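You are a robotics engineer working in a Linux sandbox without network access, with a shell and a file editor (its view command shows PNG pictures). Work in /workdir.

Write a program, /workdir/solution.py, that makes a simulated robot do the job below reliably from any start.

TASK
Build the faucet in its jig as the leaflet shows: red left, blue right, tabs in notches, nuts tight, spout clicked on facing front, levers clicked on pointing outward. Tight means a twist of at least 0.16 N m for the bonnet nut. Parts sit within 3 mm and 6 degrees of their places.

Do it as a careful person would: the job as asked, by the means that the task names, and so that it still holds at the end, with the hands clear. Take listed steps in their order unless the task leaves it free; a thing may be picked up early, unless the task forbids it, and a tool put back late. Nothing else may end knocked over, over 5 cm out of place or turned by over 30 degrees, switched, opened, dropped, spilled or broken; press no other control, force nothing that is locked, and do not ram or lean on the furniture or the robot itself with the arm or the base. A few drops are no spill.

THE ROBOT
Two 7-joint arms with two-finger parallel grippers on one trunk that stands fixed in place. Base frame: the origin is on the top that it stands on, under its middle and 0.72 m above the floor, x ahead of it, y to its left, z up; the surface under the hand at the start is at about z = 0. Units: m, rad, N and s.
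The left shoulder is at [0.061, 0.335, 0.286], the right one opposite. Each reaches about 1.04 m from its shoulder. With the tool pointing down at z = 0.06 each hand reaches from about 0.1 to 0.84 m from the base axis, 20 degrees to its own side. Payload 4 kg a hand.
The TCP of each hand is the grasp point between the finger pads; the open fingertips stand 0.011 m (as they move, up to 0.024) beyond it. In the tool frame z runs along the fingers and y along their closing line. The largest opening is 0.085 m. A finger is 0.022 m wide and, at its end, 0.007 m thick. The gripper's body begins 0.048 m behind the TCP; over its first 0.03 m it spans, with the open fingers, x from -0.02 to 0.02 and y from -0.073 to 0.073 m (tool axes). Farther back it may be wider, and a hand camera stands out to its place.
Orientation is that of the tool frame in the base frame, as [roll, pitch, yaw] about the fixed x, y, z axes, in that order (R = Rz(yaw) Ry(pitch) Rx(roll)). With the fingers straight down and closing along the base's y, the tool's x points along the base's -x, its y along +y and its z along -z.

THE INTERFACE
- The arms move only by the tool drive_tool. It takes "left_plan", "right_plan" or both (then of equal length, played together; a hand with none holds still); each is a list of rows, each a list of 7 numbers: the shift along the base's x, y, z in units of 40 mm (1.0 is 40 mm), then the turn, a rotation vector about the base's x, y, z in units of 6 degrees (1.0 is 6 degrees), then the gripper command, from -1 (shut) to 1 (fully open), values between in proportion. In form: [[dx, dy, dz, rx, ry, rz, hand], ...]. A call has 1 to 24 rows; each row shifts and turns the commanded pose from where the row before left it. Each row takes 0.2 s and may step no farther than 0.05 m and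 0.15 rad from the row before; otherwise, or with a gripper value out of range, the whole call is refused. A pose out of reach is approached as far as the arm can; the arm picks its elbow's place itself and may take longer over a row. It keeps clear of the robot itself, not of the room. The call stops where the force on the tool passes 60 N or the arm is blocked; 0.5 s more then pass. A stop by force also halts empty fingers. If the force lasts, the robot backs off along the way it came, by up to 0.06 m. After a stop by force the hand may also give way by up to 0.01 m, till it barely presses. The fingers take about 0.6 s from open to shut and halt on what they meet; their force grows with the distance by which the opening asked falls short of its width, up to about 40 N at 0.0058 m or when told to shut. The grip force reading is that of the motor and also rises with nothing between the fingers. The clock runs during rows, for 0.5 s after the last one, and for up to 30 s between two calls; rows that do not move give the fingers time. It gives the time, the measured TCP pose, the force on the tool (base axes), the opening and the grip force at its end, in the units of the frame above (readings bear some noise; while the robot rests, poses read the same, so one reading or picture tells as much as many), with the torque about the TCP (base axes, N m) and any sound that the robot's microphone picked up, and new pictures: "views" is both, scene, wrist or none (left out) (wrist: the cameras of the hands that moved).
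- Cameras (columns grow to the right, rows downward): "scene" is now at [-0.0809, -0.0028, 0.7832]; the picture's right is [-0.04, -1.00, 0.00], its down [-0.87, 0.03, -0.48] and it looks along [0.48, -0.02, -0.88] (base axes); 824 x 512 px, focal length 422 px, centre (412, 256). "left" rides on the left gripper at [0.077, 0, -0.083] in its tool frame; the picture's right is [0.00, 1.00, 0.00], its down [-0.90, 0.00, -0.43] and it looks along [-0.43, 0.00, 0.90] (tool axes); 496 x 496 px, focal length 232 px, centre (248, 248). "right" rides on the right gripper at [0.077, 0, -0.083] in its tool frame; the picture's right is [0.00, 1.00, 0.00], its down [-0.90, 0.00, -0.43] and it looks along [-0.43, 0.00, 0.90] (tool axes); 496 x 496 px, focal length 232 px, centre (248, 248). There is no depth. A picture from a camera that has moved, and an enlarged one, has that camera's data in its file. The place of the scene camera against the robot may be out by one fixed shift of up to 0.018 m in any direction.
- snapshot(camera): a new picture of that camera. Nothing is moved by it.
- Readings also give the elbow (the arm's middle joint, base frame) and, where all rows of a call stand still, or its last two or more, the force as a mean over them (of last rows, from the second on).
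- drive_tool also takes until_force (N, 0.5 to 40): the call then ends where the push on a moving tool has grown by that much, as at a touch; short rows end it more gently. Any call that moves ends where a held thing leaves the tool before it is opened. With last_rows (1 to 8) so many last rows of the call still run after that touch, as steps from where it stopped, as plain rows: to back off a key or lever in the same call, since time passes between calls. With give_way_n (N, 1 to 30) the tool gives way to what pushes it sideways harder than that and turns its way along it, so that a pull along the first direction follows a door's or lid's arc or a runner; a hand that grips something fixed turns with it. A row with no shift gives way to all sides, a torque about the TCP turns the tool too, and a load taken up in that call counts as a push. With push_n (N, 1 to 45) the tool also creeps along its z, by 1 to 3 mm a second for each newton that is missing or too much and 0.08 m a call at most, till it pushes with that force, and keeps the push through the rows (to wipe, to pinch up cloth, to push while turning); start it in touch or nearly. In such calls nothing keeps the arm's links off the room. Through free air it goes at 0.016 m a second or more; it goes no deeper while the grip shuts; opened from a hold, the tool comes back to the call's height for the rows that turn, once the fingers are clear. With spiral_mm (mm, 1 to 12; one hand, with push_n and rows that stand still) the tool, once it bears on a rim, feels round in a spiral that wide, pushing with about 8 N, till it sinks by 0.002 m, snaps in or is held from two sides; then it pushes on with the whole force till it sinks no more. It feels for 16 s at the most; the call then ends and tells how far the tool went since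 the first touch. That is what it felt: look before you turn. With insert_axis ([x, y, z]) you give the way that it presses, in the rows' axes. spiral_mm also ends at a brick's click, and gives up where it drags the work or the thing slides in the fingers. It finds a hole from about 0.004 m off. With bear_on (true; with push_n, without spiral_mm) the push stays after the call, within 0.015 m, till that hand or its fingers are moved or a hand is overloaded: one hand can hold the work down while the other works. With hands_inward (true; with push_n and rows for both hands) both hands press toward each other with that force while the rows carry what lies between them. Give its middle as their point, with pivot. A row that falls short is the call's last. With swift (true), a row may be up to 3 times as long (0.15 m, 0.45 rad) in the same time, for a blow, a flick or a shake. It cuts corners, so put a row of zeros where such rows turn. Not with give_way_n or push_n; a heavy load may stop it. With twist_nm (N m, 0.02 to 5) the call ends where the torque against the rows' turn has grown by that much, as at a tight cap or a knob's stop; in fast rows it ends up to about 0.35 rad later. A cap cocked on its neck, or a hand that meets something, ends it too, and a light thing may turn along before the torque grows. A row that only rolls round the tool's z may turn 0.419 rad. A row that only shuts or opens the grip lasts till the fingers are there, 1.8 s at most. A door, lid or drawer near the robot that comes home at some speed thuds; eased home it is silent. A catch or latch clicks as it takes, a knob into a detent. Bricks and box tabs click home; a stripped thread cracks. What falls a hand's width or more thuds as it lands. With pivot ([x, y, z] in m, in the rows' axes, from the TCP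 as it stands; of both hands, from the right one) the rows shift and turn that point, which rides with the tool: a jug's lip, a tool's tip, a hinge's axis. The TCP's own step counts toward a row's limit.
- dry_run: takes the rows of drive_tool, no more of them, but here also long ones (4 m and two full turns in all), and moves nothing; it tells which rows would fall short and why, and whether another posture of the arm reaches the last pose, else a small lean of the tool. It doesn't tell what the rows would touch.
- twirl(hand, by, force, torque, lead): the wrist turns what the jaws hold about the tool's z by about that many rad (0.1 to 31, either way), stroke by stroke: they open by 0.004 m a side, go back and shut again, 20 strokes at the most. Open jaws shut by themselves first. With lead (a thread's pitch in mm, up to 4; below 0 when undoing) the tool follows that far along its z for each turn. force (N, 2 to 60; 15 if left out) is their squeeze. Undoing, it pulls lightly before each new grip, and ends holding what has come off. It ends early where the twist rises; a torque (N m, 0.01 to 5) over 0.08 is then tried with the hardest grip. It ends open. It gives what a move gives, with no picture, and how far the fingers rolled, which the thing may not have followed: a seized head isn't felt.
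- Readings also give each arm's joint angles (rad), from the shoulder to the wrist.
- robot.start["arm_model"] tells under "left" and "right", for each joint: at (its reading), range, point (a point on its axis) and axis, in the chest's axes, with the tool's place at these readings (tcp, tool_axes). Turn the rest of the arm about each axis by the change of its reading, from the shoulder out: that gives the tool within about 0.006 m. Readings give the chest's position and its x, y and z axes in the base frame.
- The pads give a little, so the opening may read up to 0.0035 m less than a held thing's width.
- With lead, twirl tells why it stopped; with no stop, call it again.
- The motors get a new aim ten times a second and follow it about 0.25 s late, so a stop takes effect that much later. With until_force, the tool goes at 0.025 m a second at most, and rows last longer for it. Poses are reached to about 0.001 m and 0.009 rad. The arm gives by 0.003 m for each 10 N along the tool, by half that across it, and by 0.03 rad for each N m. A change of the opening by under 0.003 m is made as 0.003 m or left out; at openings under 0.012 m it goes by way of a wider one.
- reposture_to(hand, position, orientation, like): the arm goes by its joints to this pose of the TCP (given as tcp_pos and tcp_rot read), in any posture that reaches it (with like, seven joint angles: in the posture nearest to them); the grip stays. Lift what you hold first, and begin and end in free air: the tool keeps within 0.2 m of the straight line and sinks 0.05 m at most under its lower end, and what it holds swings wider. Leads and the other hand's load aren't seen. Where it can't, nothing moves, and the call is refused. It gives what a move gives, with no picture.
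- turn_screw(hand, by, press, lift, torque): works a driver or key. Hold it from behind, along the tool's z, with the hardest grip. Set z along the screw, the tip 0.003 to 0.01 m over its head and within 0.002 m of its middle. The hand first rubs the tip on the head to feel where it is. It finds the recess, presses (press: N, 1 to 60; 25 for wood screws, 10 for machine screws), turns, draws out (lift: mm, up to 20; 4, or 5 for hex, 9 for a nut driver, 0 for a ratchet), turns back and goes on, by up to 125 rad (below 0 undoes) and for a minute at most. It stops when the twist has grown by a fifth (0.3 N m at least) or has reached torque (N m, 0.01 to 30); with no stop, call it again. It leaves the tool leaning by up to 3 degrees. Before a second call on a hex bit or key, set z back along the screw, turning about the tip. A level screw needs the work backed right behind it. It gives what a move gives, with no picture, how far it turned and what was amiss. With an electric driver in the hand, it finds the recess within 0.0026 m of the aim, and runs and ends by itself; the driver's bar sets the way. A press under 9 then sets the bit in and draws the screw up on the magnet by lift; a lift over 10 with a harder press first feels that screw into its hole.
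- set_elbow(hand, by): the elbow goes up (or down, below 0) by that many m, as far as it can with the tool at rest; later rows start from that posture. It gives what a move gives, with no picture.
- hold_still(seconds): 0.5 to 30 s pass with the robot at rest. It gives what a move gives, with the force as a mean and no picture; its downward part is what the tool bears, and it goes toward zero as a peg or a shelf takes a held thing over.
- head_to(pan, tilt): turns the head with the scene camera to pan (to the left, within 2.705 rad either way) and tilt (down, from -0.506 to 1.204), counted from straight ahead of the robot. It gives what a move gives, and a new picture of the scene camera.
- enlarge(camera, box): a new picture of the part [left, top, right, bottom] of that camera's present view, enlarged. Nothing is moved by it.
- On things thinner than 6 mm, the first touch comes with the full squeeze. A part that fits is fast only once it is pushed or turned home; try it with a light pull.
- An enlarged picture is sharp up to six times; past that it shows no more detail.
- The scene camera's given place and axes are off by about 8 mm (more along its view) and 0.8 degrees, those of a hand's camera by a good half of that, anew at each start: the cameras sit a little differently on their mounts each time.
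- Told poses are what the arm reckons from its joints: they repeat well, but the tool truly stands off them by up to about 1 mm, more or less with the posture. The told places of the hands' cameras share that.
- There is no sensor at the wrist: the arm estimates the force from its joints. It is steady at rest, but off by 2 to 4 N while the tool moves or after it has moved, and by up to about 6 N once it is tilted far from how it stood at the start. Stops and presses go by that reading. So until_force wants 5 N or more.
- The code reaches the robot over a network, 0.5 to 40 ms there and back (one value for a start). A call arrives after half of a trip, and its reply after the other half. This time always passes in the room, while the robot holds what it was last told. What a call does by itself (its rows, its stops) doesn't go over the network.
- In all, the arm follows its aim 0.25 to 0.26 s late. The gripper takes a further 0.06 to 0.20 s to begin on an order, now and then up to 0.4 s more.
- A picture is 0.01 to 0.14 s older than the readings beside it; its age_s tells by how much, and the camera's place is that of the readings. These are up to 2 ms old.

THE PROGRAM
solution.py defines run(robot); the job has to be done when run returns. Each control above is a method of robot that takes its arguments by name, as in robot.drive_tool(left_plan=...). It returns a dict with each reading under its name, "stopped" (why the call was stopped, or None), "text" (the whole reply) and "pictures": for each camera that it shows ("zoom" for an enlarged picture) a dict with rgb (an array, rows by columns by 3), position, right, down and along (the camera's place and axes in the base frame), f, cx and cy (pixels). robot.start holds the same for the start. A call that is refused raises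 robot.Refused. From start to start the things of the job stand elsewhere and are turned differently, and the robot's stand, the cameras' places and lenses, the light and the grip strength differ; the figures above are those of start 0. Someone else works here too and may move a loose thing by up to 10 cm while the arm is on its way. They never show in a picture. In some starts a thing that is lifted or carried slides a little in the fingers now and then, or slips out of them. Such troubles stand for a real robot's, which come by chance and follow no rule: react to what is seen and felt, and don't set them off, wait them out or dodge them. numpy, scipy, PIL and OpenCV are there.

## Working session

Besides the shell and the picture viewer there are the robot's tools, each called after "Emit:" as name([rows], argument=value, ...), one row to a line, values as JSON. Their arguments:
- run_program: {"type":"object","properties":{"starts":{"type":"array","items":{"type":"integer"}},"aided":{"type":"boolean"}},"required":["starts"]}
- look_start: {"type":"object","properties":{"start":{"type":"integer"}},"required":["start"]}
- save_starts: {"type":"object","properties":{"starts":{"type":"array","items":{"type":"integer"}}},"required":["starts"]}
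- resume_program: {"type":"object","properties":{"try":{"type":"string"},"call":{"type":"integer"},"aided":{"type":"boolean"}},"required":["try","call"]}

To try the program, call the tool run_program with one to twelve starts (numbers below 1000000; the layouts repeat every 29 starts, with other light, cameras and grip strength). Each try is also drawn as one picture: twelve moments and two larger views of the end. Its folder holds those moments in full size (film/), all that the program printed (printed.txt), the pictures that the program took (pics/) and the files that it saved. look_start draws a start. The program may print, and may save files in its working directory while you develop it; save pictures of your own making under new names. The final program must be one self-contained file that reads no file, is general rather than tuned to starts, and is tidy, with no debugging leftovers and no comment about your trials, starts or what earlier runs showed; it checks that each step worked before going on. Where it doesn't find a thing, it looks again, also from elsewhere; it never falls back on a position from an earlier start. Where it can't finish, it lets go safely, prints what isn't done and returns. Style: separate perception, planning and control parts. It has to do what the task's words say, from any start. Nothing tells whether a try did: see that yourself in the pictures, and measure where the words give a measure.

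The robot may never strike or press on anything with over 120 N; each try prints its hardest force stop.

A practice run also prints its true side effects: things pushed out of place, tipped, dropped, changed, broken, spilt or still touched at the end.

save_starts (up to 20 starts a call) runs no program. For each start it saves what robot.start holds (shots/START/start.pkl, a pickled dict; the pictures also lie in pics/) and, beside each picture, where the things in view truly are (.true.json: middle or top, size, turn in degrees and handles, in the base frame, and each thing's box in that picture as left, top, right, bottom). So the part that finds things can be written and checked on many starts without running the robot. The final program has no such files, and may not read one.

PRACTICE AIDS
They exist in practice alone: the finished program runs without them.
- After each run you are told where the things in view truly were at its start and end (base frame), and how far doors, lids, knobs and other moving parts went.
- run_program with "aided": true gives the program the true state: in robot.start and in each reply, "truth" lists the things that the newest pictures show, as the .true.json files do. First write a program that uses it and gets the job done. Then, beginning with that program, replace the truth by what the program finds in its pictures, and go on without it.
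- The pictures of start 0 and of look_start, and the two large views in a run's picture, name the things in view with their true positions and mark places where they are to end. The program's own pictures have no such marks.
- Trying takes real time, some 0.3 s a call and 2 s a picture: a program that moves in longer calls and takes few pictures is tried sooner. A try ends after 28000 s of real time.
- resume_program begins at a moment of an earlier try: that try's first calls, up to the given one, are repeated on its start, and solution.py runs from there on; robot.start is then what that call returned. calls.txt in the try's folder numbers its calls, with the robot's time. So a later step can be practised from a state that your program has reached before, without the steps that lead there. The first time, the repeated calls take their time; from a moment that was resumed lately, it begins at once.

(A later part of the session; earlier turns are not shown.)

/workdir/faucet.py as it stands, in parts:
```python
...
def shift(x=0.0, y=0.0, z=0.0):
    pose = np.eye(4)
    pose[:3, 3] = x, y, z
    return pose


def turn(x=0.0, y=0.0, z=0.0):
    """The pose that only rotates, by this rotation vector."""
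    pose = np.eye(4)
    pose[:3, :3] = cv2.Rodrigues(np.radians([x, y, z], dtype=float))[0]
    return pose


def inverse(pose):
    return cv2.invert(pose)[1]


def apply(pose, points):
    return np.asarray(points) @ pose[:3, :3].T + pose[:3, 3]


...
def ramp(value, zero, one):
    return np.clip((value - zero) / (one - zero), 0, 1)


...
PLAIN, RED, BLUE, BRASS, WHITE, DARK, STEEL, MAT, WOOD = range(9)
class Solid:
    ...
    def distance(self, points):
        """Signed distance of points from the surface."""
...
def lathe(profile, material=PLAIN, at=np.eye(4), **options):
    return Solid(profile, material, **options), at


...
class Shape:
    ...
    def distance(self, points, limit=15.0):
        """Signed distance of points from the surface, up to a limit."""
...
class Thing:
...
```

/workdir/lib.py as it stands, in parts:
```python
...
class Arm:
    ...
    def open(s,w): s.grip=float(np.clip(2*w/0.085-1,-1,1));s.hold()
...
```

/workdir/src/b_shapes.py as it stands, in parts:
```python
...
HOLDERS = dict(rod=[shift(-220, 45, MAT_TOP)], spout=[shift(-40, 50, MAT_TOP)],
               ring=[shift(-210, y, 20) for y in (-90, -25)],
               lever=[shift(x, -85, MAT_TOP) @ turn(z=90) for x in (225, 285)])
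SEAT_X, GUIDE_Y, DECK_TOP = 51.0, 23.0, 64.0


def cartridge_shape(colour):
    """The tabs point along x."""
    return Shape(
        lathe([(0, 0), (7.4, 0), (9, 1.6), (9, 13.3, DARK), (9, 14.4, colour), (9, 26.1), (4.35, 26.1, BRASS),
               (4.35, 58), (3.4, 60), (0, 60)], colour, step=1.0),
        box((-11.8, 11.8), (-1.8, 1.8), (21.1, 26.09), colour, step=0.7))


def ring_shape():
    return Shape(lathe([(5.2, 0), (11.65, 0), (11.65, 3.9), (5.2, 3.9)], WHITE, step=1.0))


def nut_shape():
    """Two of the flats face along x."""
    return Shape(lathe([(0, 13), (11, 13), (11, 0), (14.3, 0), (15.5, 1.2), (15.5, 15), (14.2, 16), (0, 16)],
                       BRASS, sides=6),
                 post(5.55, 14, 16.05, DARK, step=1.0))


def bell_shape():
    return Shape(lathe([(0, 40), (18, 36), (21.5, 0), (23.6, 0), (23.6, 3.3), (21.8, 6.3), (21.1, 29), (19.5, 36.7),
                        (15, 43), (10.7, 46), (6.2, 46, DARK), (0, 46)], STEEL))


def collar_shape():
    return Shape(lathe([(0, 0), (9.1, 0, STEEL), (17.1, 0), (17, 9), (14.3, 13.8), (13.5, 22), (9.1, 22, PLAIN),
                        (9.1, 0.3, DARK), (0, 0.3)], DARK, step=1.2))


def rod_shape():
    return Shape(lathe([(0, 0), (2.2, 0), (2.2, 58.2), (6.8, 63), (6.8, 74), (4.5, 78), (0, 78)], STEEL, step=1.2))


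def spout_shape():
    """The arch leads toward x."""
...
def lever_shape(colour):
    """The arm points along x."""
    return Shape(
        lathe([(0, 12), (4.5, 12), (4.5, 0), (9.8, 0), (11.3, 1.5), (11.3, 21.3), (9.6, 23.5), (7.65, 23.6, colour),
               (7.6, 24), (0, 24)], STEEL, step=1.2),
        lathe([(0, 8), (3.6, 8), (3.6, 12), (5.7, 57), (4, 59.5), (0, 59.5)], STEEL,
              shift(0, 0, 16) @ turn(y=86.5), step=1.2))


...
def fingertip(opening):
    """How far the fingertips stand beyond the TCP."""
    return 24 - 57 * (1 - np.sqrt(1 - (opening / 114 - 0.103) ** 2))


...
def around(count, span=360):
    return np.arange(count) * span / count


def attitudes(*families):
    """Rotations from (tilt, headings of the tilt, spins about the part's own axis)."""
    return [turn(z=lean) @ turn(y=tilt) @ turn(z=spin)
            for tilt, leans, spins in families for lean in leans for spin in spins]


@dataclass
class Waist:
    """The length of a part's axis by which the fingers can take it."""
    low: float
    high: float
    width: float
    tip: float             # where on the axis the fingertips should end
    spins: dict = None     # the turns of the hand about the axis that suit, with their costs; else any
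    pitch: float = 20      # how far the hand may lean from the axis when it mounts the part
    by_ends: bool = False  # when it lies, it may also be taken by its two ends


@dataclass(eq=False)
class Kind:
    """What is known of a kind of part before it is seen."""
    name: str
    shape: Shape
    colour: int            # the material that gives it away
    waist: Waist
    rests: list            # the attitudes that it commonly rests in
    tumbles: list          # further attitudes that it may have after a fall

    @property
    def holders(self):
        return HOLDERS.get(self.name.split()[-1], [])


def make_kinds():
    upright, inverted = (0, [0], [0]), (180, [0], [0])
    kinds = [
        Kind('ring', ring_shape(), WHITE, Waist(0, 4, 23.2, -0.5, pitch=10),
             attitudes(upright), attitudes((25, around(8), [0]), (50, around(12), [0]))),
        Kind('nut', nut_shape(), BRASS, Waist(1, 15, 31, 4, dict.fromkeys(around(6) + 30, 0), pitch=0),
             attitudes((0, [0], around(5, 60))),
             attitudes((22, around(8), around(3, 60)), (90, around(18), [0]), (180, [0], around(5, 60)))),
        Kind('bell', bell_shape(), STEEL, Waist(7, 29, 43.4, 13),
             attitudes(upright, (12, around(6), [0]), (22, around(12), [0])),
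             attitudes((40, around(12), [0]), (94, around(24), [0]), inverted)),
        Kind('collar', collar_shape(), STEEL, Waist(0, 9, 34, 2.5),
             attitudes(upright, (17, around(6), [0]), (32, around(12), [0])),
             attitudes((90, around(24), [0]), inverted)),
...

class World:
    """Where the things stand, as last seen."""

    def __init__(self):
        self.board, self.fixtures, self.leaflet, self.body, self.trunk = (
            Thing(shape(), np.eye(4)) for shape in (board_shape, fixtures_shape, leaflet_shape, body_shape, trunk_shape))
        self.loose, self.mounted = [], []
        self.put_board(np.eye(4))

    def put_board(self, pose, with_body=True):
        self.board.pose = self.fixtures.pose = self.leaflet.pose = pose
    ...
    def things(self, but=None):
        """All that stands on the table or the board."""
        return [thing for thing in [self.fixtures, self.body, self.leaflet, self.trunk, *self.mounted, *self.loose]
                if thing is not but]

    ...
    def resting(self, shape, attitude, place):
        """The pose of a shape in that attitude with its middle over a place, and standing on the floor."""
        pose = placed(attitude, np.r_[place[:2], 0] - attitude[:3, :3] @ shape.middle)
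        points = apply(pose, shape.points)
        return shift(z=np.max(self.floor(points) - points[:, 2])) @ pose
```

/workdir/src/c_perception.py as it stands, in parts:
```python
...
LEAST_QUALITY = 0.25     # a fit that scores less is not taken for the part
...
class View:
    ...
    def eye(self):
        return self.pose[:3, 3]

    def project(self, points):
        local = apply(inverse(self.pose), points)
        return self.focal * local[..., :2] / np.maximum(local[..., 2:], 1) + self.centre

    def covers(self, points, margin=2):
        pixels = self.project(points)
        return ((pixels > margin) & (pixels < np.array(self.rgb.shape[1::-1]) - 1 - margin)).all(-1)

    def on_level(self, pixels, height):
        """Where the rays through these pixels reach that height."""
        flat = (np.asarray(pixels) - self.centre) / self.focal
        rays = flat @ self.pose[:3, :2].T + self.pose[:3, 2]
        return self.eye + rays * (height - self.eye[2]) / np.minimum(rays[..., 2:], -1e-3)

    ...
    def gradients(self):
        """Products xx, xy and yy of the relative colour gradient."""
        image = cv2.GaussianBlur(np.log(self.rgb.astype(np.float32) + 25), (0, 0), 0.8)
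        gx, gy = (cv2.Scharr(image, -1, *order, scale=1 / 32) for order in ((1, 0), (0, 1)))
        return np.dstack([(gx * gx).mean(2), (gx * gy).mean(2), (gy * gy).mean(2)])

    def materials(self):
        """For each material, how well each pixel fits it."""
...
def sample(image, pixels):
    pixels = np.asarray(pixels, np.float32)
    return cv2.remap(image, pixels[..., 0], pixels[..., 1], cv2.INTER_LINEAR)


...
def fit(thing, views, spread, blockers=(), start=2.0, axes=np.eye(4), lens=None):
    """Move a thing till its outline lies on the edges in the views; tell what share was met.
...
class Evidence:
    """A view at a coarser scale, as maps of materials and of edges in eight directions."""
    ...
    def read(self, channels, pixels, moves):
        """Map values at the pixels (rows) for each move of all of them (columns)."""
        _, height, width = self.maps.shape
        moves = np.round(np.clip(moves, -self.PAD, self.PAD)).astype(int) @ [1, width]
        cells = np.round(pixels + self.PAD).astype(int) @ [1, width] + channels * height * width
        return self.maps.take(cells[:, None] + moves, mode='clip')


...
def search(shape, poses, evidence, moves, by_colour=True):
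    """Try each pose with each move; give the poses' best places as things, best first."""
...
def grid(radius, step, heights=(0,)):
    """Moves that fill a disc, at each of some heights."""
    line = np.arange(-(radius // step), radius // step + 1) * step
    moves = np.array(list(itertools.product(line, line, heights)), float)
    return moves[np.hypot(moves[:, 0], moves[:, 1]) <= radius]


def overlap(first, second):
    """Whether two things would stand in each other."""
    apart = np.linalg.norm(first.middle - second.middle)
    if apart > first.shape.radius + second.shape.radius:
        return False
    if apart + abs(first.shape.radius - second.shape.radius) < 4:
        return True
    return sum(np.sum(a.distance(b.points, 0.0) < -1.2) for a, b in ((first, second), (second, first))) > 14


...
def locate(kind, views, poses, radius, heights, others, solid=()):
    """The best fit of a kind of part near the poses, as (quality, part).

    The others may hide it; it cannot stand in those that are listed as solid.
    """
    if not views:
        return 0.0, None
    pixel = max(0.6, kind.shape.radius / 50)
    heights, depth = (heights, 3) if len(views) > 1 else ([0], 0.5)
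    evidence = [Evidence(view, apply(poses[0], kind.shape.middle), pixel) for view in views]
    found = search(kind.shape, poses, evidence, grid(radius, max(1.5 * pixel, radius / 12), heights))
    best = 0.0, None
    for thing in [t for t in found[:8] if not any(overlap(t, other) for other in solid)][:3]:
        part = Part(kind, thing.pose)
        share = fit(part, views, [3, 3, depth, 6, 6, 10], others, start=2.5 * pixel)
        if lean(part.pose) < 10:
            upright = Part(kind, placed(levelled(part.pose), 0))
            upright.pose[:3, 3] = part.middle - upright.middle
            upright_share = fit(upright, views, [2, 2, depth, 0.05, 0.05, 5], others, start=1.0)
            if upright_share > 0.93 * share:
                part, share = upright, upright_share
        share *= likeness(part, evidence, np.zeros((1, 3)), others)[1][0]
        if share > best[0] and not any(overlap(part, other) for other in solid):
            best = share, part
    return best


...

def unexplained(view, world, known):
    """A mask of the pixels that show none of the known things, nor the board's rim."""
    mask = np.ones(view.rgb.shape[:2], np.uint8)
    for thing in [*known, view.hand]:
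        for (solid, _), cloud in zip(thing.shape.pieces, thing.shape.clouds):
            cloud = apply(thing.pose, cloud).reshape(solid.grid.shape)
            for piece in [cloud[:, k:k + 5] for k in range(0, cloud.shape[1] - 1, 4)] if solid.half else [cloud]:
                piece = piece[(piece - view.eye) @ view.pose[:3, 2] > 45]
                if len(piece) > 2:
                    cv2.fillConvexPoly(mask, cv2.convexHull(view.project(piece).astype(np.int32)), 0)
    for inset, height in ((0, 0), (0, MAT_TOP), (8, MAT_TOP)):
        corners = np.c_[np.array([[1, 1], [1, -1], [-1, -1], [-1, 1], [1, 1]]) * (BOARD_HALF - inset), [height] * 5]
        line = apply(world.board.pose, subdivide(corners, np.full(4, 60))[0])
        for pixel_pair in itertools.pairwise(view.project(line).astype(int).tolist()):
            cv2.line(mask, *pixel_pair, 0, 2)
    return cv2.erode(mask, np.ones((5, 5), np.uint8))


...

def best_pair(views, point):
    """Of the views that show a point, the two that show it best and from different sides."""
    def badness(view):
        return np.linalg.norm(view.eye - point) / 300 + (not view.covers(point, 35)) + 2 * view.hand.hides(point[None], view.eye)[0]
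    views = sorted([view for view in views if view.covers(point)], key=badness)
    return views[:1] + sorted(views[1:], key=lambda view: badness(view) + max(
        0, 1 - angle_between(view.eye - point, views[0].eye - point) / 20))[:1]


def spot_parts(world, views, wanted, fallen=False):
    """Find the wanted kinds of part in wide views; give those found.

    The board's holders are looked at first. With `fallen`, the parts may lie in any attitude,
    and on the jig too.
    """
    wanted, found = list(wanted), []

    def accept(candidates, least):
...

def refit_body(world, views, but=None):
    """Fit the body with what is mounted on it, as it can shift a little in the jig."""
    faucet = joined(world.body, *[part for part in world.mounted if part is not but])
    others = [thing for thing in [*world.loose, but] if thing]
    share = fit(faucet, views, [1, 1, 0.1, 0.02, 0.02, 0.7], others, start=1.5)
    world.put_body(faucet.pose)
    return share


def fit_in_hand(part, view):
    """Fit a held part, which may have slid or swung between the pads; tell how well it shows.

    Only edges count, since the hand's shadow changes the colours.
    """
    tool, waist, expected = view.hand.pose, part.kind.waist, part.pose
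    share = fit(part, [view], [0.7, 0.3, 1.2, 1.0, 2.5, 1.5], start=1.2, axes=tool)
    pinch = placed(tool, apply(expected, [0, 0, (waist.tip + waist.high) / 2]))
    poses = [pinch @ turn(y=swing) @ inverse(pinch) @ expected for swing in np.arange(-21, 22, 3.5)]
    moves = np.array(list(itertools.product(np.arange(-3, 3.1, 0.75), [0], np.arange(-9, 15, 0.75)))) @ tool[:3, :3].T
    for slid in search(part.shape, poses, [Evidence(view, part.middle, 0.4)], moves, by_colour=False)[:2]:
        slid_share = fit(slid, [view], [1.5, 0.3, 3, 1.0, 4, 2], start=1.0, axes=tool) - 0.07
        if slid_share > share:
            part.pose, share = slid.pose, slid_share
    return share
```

View /workdir/v/m.png

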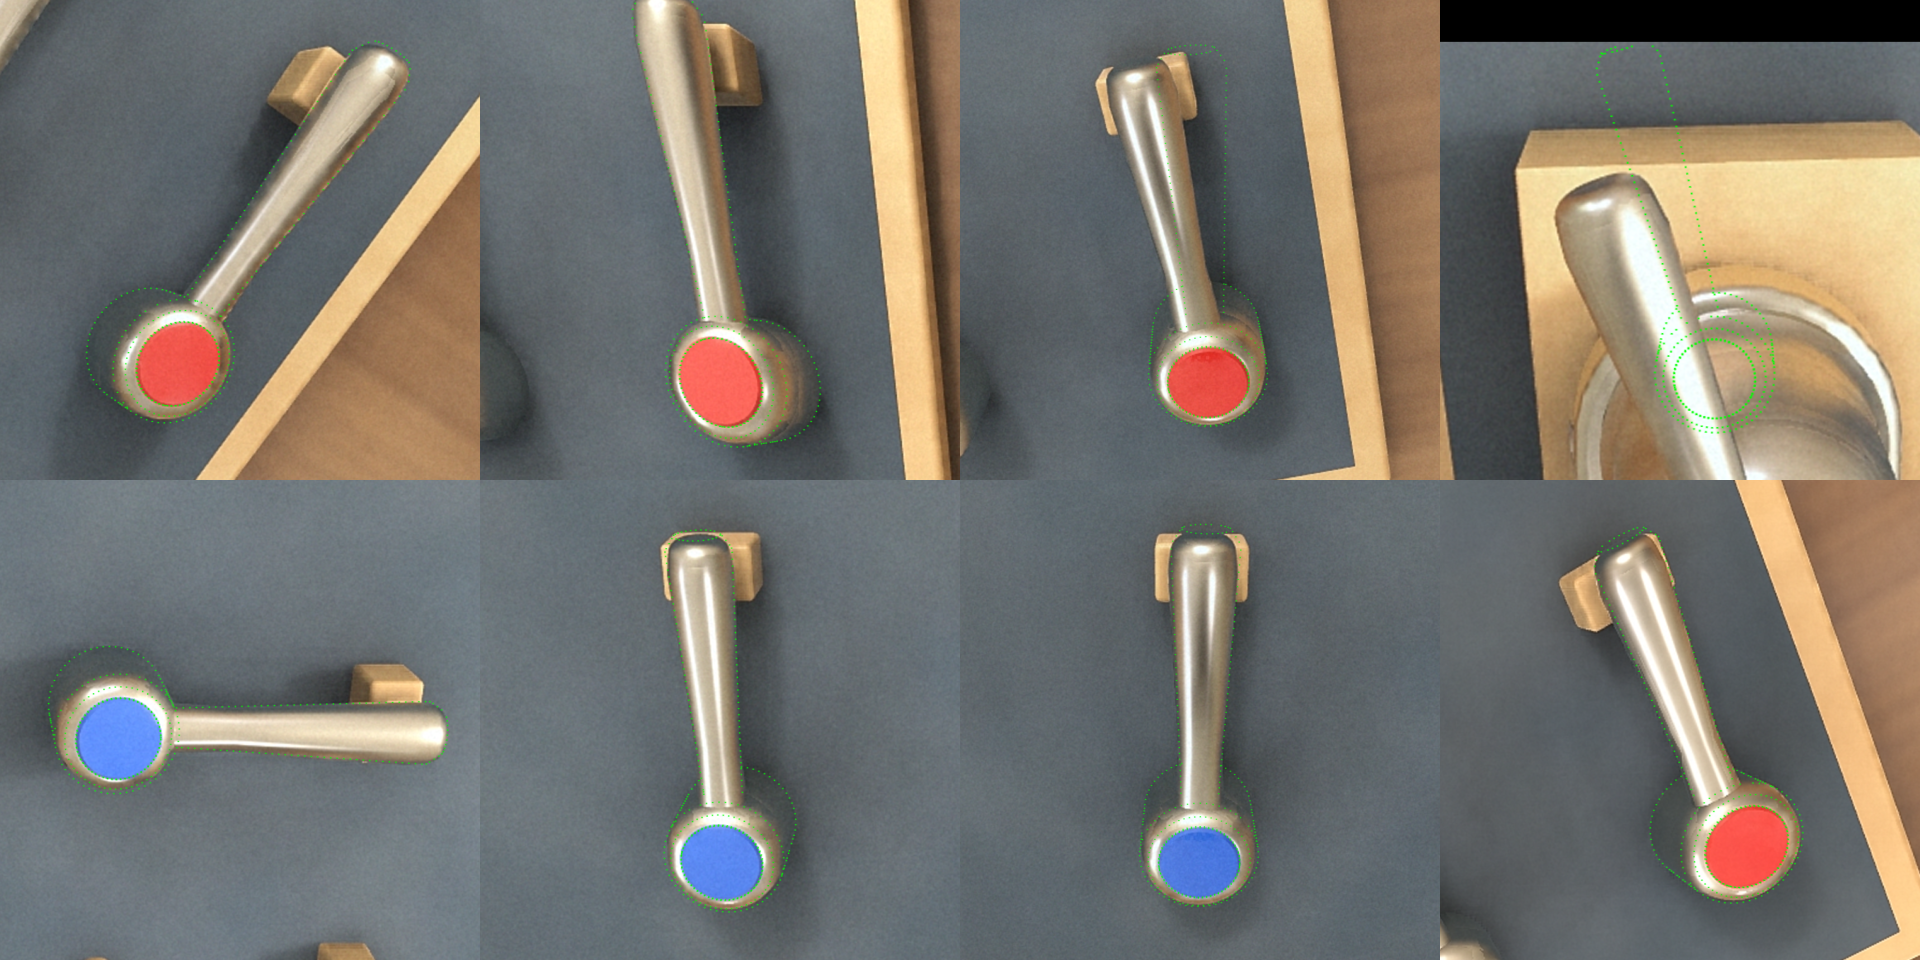

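```bash
cd /workdir && cp -r src t/src_020 && python3 - <<'E'
import re
p='src/b_shapes.py';s=open(p).read()
s=s.replace('''        lathe([(0, 12), (4.5, 12), (4.5, 0), (9.8, 0), (11.3, 1.5), (11.3, 21.3), (9.6, 23.5), (7.65, 23.6, colour),
               (7.6, 24), (0, 24)], STEEL, step=1.2),
        lathe([(0, 8), (3.6, 8), (3.6, 12), (5.7, 57), (4, 59.5), (0, 59.5)], STEEL,
              shift(0, 0, 16) @ turn(y=86.5), step=1.2))''','''        lathe([(0, 12), (4.5, 12), (4.5, 0), (9.8, 0), (11.2, 1.5), (11.2, 20), (9.5, 22.2),
               (7.65, 22.3, colour), (7.6, 22.7), (0, 22.7)], STEEL, step=1.2),
        lathe([(0, 8), (3.5, 8), (3.5, 12), (5.7, 56.5), (4, 59.2), (0, 59.2)], STEEL, LEVER_ARM, step=1.2))''')
s=s.replace('''SEAT_X, GUIDE_Y, DECK_TOP = 51.0, 23.0, 64.0
''','''SEAT_X, GUIDE_Y, DECK_TOP = 51.0, 23.0, 64.0
LEVER_ARM = shift(0, 0, 15) @ turn(y=86.5)
''')
a=s.index('@dataclass\nclass Waist');b=s.index('class World:')
s=s[:a]+'''@dataclass
class Waist:
    """A length of an axis of a part by which the fingers can take it."""
    low: float
    high: float
    width: float
    tip: float                   # where on the axis the fingertips should end
    spins: dict = None           # the turns of the hand about the axis that suit, with their costs; else any
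    crosswise: np.ndarray = None  # its frame, where that is not the part's own


@dataclass(eq=False)
class Kind:
    """What is known of a kind of part before it is seen."""
    name: str
    shape: Shape
    colour: int                  # the material that gives it away
    waists: list                 # it is mounted by the first
    rests: list                  # the attitudes that it commonly rests in
    tumbles: list                # further attitudes that it may have after a fall
    pitch: float = 20            # how far the hand may lean from its axis in mounting it
    steadiness: float = 24       # how far askew it may be let go and still settle upright; 0: it can't stand
    by_ends: bool = False        # when it lies, it may also be taken by its two ends

    @property
    def holders(self):
        return HOLDERS.get(self.name.split()[-1], [])


def make_kinds():
    upright, inverted = (0, [0], [0]), (180, [0], [0])
    kinds = [
        Kind('ring', ring_shape(), WHITE, [Waist(0, 4, 23.2, -0.5)],
             attitudes(upright), attitudes((25, around(8), [0]), (50, around(12), [0])), pitch=10),
        Kind('nut', nut_shape(), BRASS, [Waist(1, 15, 31, 4, dict.fromkeys(around(6) + 30, 0))],
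             attitudes((0, [0], around(5, 60))),
             attitudes((22, around(8), around(3, 60)), (90, around(18), [0]), (180, [0], around(5, 60))),
             pitch=0),
        Kind('bell', bell_shape(), STEEL, [Waist(7, 29, 44.2, 13)],
             attitudes(upright, (12, around(6), [0]), (22, around(12), [0])),
             attitudes((40, around(12), [0]), (94, around(24), [0]), inverted)),
        Kind('collar', collar_shape(), STEEL, [Waist(0, 9, 34, 2.5)],
             attitudes(upright, (17, around(6), [0]), (32, around(12), [0])),
             attitudes((90, around(24), [0]), (105, around(24), [0]), inverted)),
        Kind('rod', rod_shape(), STEEL, [Waist(63, 74, 13.6, 60)],
             attitudes(upright), attitudes((86, around(48), [0])), pitch=60, steadiness=0, by_ends=True),
        Kind('spout', spout_shape(), STEEL, [Waist(40, 82, 20.8, 68, {0: 0, 180: 1.5, 90: 3, -90: 3})],
             attitudes((0, [0], around(48))), attitudes((90, around(48), [90, -90])), pitch=60, steadiness=0)]
    hub = Waist(2, 20, 22.6, 5, {180: 0, 0: 1, 160: 1.5, -160: 1.5, 20: 2, -20: 2})
    arm = Waist(14, 36, 9.4, 14, crosswise=LEVER_ARM)
    for name, colour in (('red', RED), ('blue', BLUE)):
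        kinds += [
            Kind(name + ' cartridge', cartridge_shape(colour), colour, [Waist(28, 58, 8.8, 28.5)],
                 attitudes((0, [0], around(12, 180)), (90, around(30), [55, 90, 125])),
                 attitudes((15, around(8), around(4, 180)), (75, around(24), [90]), (105, around(24), [90])),
                 pitch=10, steadiness=4, by_ends=True),
            Kind(name + ' lever', lever_shape(colour), colour, [hub, arm],
                 attitudes(*[(tilt, around(36), [0]) for tilt in (0, 15, 28)]),
                 attitudes((90, around(36), [85, -85]), (180, around(36), [0])))]
    return {kind.name: kind for kind in kinds}


class Part(Thing):
    def __init__(self, kind, pose):
        super().__init__(kind.shape, pose)
        self.kind = kind
        self.fast = False            # it has clicked on, or has been screwed tight
        self.staged = False          # it has been put down for a better grip


'''+s[b:]
s=s.replace('''        self.board, self.fixtures, self.leaflet, self.body, self.trunk = (
            Thing(shape(), np.eye(4)) for shape in (board_shape, fixtures_shape, leaflet_shape, body_shape, trunk_shape))
        self.loose, self.mounted = [], []
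''','''        self.board, self.fixtures, self.leaflet, self.body, self.trunk = (
            Thing(shape(), np.eye(4))
            for shape in (board_shape, fixtures_shape, leaflet_shape, body_shape, trunk_shape))
        self.loose, self.mounted = [], []
        self.phantoms = []           # parts that seemed to show from afar, but not from close by
''')
s=s.replace('''        return [thing for thing in [self.fixtures, self.body, self.leaflet, self.trunk, *self.mounted, *self.loose]
                if thing is not but]''','''        things = [self.fixtures, self.body, self.leaflet, self.trunk, *self.mounted, *self.loose]
        return [thing for thing in things if thing is not but]''')
open(p,'w').write(s)

p='src/c_perception.py';s=open(p).read()
s=s.replace('''def overlap(first, second):
    """Whether two things would stand in each other."""''','''def overlap(first, second, depth=1.8):
    """Whether two things would stand in each other by more than that depth."""''')
s=s.replace("a.distance(b.points, 0.0) < -1.2) for a, b in ((first, second), (second, first))) > 14","a.distance(b.points, 0.0) < -depth) for a, b in ((first, second), (second, first))) > 14")
s=s.replace("for thing in [t for t in found[:8] if not any(overlap(t, other) for other in solid)][:3]:","for thing in [t for t in found[:8] if not any(overlap(t, other, 3.5) for other in solid)][:3]:")
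a=s.index('def spot_parts');b=s.index('def refit_body')
s=s[:a]+'''def still_there(world, views, part):
    """Whether wide views show a part where it was last seen, as far as they can tell."""
    pair = best_pair(views, part.middle)
    return not pair or locate(part.kind, pair, [part.pose], 2, [0], world.things(but=part))[0] > 0.8 * LEAST_QUALITY


def spot_parts(world, views, wanted, fallen=False):
    """Find the wanted kinds of part in wide views; give those found.

    The board's holders are looked at first. With `fallen`, the parts may lie in any attitude,
    with their colour hidden, and on the jig too.
    """
    wanted, found = list(wanted), []

    def accept(candidates):
        for share, part in sorted(candidates, key=lambda item: -item[0]):
            if share > LEAST_QUALITY and part.kind in wanted and not any(
                    overlap(part, other) for other in found + [p for p in world.phantoms if p.kind is part.kind]):
                found.append(part)
                wanted.remove(part.kind)

    def in_holder(kind, holder):
        pose = world.board.pose @ holder
        pair = best_pair(views, apply(pose, kind.shape.middle))
        share, part = locate(kind, pair, [pose], 2, [0], world.things(), world.loose)
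        return (share, part) if part and np.linalg.norm(part.pose[:3, 3] - pose[:3, 3]) < 4 else (0, None)

    def at_lead(kind, place):
        poses = [world.resting(kind.shape, attitude, place) for attitude in kind.rests + kind.tumbles * fallen]
        on_jig = fallen and world.fixtures.distance(place[None])[0] < 15
        return locate(kind, best_pair(views, place), poses, 6 + 0.6 * kind.shape.radius,
                      np.arange(-12, 65 if on_jig else 13, 4), world.things() + found,
                      [world.fixtures, *world.loose, *found])

    accept([in_holder(kind, holder) for kind in dict.fromkeys(wanted) for holder in kind.holders])
    for colours in ((RED, BLUE, BRASS, WHITE), (STEEL,), (STEEL,)):
        masks = [unexplained(view, world, found, fallen) for view in views] if wanted else []
        candidates = []
        for colour in colours:
            sought = [kind for kind in wanted if kind.colour == colour or fallen and colour == STEEL]
            count = len(sought) + 1 + (colour == STEEL) + fallen
            candidates += [at_lead(kind, place) for place in (leads(colour, views, masks, count) if sought else ())
                           for kind in dict.fromkeys(sought)]
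        accept(candidates)
    return found


'''+s[b:]
a=s.index('def unexplained');b=s.index('def best_pair')
s=s[:a]+'''def unexplained(view, world, found, on_fixtures):
    """A mask of the pixels that show none of the known things, nor the board's rim.

    With on_fixtures, only the outline of the jig and the holders is left out.
    """
    mask = np.ones(view.rgb.shape[:2], np.uint8)
    for thing in [*world.things(but=world.fixtures if on_fixtures else None), *found, view.hand]:
        for (solid, _), cloud in zip(thing.shape.pieces, thing.shape.clouds):
            cloud = apply(thing.pose, cloud).reshape(solid.grid.shape)
            for piece in [cloud[:, k:k + 5] for k in range(0, cloud.shape[1] - 1, 4)] if solid.half else [cloud]:
                piece = piece[(piece - view.eye) @ view.pose[:3, 2] > 45]
                if len(piece) > 2:
                    cv2.fillConvexPoly(mask, cv2.convexHull(view.project(piece).astype(np.int32)), 0)
    for thing in (world.board, world.fixtures):
        edges = thing.shape.edges[thing.shape.creases]
        ends = apply(thing.pose, edges[:, None, :3] + edges[:, None, 3:6] * [[-0.5], [0.5]])
        cv2.polylines(mask, view.project(ends[view.covers(ends).any(1)]).astype(np.int32), False, 0, 2)
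    return cv2.erode(mask, np.ones((5, 5), np.uint8))


def leads(colour, views, masks, count, level=28):
    """The places at which the views show most of a colour that no known thing accounts for.

    Steel mirrors what is round it, so for steel any edge counts.
    """
    corners = np.concatenate([view.on_level(np.array([[0, 0], [0, 1], [1, 0], [1, 1]]) * view.rgb.shape[1::-1], level)
                              for view in views])
    low, high = np.clip([corners.min(0), corners.max(0)], [-200, -550, 0], [950, 550, 0])
    cells = np.dstack([*np.meshgrid(np.arange(low[0], high[0], 1.5), np.arange(low[1], high[1], 1.5))])
    cells = np.dstack([cells, np.full(cells.shape[:2], level)])
    total, seen = np.zeros(cells.shape[:2], np.float32), np.full(cells.shape[:2], 0.3, np.float32)
    for view, mask in zip(views, masks):
        if colour == STEEL:
            signs = ramp(np.sqrt(view.gradients[..., 0] + view.gradients[..., 2]), 0.03, 0.09)
        else:
            signs = view.materials()[colour]
        total += sample(signs * mask, view.project(cells))
        seen += view.covers(cells)
    strength = cv2.GaussianBlur(total / seen, (0, 0), 7 if colour == STEEL else 4)
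    places = []
    while len(places) < count and strength.max() > 0.03:
        place = cells.reshape(-1, 3)[strength.argmax()]
        strength[np.linalg.norm(cells - place, axis=2) < 26] = 0
        places.append(place)
    return places


'''+s[b:]
a=s.index('def fit_in_hand')
s=s[:a]+'''def fit_in_hand(part, view, width):
    """Fit a held part, which may have slid, swung or spun between the pads; tell how well it shows.

    Only edges count, since the hand's shadow changes the colours.
    """
    tool, expected = view.hand.pose, part.pose
    share = fit(part, [view], [0.7, 0.3, 1.2, 1.0, 2.5, 1.5], start=1.2, axes=tool)
    pinch = tool @ shift(z=fingertip(width) - 8)
    poses = [pinch @ turn(y=swing) @ inverse(pinch) @ expected for swing in np.arange(-21, 22, 3.5)]
    poses += [expected @ turn(z=spin) for spin in np.arange(-18, 19, 4)]
    moves = np.array(list(itertools.product(np.arange(-3, 3.1, 0.75), [0], np.arange(-9, 15, 0.75))))
    evidence = [Evidence(view, part.middle, 0.4)]
    for slid in search(part.shape, poses, evidence, moves @ tool[:3, :3].T, by_colour=False)[:3]:
        slid_share = fit(slid, [view], [1.5, 0.3, 3, 1.0, 4, 3], start=1.0, axes=tool) - 0.05
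        if slid_share > share:
            part.pose, share = slid.pose, slid_share
    return share
'''
open(p,'w').write(s)
E
grep -n "settle a" runs/020_start4/log.txt | sed -n 1,40p | cut -c1-200
```

```text
53:  45   settle asked [ 0.2  0.2 -0.2] [0. 0. 0.] got [-0.1  0.   0. ] [ 0. -0. -0.] lag [-0.4 -0.6  0.4] [-0.2 -0.2  0.2]
54:  46   settle asked [ 0.2  0.2 -0.1] [0. 0. 0.] got [0.1 1.  0.2] [ 0. -0. -0.] lag [-0.5  0.2  0.8] [-0.2 -0.2  0.2]
55:  47   settle asked [ 0.1 -0.5 -0.2] [0. 0. 0.] got [ 0.1 -1.4  0. ] [ 0. -0. -0.] lag [-0.5 -0.7  1. ] [-0.2 -0.2  0.2]
56:  48   settle asked [ 0.1  0.3 -0.2] [0. 0. 0.] got [ 0.   0.1 -0.8] [ 0. -0. -0.] lag [-0.6 -0.9  0.4] [-0.2 -0.2  0.2]
58:  50   settle asked [-0.7  0.1  0.1] [0. 0. 0.] got [-1.1  0.6 -0.3] [ 0. -0. -0.] lag [-0.1  0.   0.3] [-0.2 -0.2  0.2]
59:  51   settle asked [ 0.3 -0.4  0.3] [0. 0. 0.] got [ 0.4 -1.   0.8] [ 0. -0. -0.] lag [ 0.1 -0.6  0.9] [-0.2 -0.2  0.2]
60:  52   settle asked [-0.   0.3 -0.2] [0. 0. 0.] got [ 0.1  0.1 -0.1] [ 0. -0. -0.] lag [ 0.2 -0.8  1. ] [-0.2 -0.2  0.2]
61:  53   settle asked [-0.1  0.2 -0.2] [0. 0. 0.] got [0.  0.  0.2] [ 0. -0. -0.] lag [ 0.3 -1.   1.4] [-0.2 -0.2  0.2]
66:  60   settle asked [-1.1 -0.  -8.5] [ 0. -0.  0.] got [-2.1 -0.1 -8.8] [ 0.1  0.  -0.1] lag [-0.3  0.2  0.4] [-0.1 -0.3 -0.2]
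67:  61   settle asked [1.  0.2 0.2] [-0.3  0.3  0.2] got [ 1.4 -0.2  0.9] [-0.1 -0.   0.5] lag [ 0.1 -0.2  1.1] [ 0.  -0.6  0.1]
68:  62   settle asked [-0.2  0.2 -0.4] [-0.  0.  0.] got [-0.2  0.4 -0.4] [0.1 0.1 0. ] lag [0.2 0.  1.1] [ 0.1 -0.5  0.1]
90:  84   settle asked [-1.6 -0.4  0.5] [-0.4 -0.3  0.6] got [-1.   0.3  1.4] [-0.6  0.   0.6] lag [1.2 0.7 0.6] [-0.   0.2 -0. ]
91:  85   settle asked [-0.3 -0.4 -0.6] [-0. -0.  0.] got [-1.3 -1.  -1.3] [ 0.1  0.1 -0.1] lag [ 0.2  0.1 -0.1] [ 0.1  0.3 -0.1]
92:  86   settle asked [0.5 0.2 0.2] [-0. -0.  0.] got [ 1.4  0.1 -0.1] [-0.  0.  0.] lag [ 1.1  0.  -0.5] [ 0.1  0.3 -0.1]
93:  87   settle asked [-0.3  0.1  0.3] [-0. -0.  0.] got [-1.2 -0.1  1.2] [-0.  -0.2  0. ] lag [ 0.2 -0.2  0.5] [ 0.   0.1 -0.1]
95:  89   settle asked [ 0.3 -0.3  0.3] [-0. -0.  0.] got [0.1 0.2 0.7] [-0.  0.  0.] lag [ 0.3  0.8 -0.1] [ 0.1  0.3 -0.1]
96:  90   settle asked [ 0.2 -0.3 -0.3] [-0. -0.  0.] got [-0.2 -1.  -0.4] [-0.  0.  0.] lag [-0.1  0.2 -0.2] [ 0.1  0.3 -0.1]
97:  91   settle asked [0.3 0.3 0. ] [-0. -0.  0.] got [0.1 0.  0. ] [-0.  0.  0.] lag [-0.2 -0.2 -0.2] [ 0.1  0.3 -0.1]
98:  92   settle asked [0.2 0.3 0. ] [-0. -0.  0.] got [1.3 1.1 0.3] [-0.  0.  0.] lag [0.9 0.7 0.1] [ 0.1  0.3 -0.1]
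103:  99   settle asked [ 0.4 -0.6 -8.1] [-0.4  0.6 -0.5] got [ 0.6 -1.2 -8.4] [-0.4  0.5 -0.5] lag [0.5 0.3 0.1] [ 0.1 -0.  -0. ]
104: 100   settle asked [-0.2  0.4  0.2] [0. 0. 0.] got [-0.2  0.   0.4] [-0.  0. -0.] lag [ 0.6 -0.1  0.3] [ 0.1 -0.  -0. ]
105: 101   settle asked [-0.1  0.4 -0.1] [0. 0. 0.] got [0.2 1.  0. ] [-0.   0.1 -0. ] lag [0.8 0.5 0.4] [ 0.1  0.  -0. ]
106: 102   settle asked [-0.1 -0.2 -0.1] [0. 0. 0.] got [ 0.1 -0.1  0.2] [ 0.  -0.1  0. ] lag [1.1 0.6 0.6] [ 0.1 -0.  -0. ]
119: 116   settle asked [ 0.6 -0.3 -8.4] [0. 0. 0.] got [ 1.5 -0.3 -7.5] [-0.1 -0.1 -0. ] lag [0.3 0.3 0.4] [ 0.1 -0.1  0.3]
120: 117   settle asked [-0.6  0.  -0.7] [0. 0. 0.] got [-1.4  0.4 -1. ] [ 0.  0. -0.] lag [-0.5  0.7  0. ] [ 0.1 -0.1  0.3]
121: 118   settle asked [ 0.3 -0.2  0. ] [0. 0. 0.] got [ 0.1  0.  -0.1] [ 0.  0. -0.] lag [-0.7  0.9 -0.1] [ 0.1 -0.1  0.3]
122: 119   settle asked [ 0.2 -0.2  0.1] [0. 0. 0.] got [ 0.6 -0.3  0.2] [ 0.  0. -0.] lag [-0.3  0.8  0. ] [ 0.1 -0.1  0.3]
131: 131   settle asked [ 1.  -0.7 -7.7] [0. 0. 0.] got [ 1.2 -0.4 -7.4] [-0. -0.  0.] lag [-0.6  1.  -1. ] [ 0.   0.3 -0.1]
132: 132   settle asked [-0.2 -0.2 -0.2] [0. 0. 0.] got [0.  0.  0.4] [-0.  0. -0.] lag [-0.4  1.2 -0.4] [ 0.   0.3 -0.1]
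133: 133   settle asked [-0.2 -0.2 -0.4] [0. 0. 0.] got [0. 0. 0.] [-0.  0. -0.] lag [-0.2  1.4  0.1] [ 0.   0.3 -0.1]
134: 134   settle asked [-0.1 -0.2 -0.4] [0. 0. 0.] got [-1.  -0.9 -1.4] [-0.  0. -0.] lag [-1.1  0.7 -1. ] [ 0.   0.3 -0.1]
153: 156   settle asked [ 0.4 -0.2  0.6] [-0.  0.  0.] got [ 0.8 -0.2  0.9] [ 0.  0. -0.] lag [ 0.2 -0.2 -0.3] [-0.1  0.2 -0.1]
154: 157   settle asked [-0.3  0.  -0.2] [-0.  0.  0.] got [-0.7  0.  -0.3] [ 0.  0. -0.] lag [-0.2 -0.2 -0.4] [-0.1  0.2 -0.1]
155: 158   settle asked [ 0.2  0.  -0. ] [-0.  0.  0.] got [ 0.1  0.1 -0.3] [ 0.  0. -0.] lag [-0.3 -0.1 -0.7] [-0.1  0.2 -0.1]
157: 160   settle asked [-0.4 -0.2  0.1] [-0.  0.  0.] got [0. 0. 0.] [ 0.  0. -0.] lag [ 0.6  0.1 -0.6] [-0.1  0.2 -0.1]
158: 161   settle asked [-0.2 -0.1  0.1] [-0.  0.  0.] got [-1.2  0.1  0.1] [ 0.  0. -0.] lag [-0.3  0.4 -0.5] [-0.1  0.2 -0.1]
159: 162   settle asked [ 0.5 -0.2 -0. ] [-0.  0.  0.] got [ 0.3 -1.  -0.1] [ 0.  0. -0.] lag [-0.5 -0.5 -0.6] [-0.1  0.2 -0.1]
160: 163   settle asked [0.3 0.4 0. ] [-0.  0.  0.] got [0.9 0.9 0.1] [ 0.  0. -0.] lag [ 0.1  0.1 -0.6] [-0.1  0.2 -0.1]
220: 200   settle asked [-0.9  0.7 -0.5] [-0.  0.  0.] got [-1.1  1.  -0.5] [-0.  -0.   0.1] lag [ 0.1 -0.4  0.5] [-0.   0.  -0.1]
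221: 201   settle asked [ 0.1 -0.2  0. ] [-0.  0.  0.] got [-0.2 -0.2 -0.1] [-0. -0. -0.] lag [-0.3 -0.3  0.4] [-0.   0.  -0.1]
```

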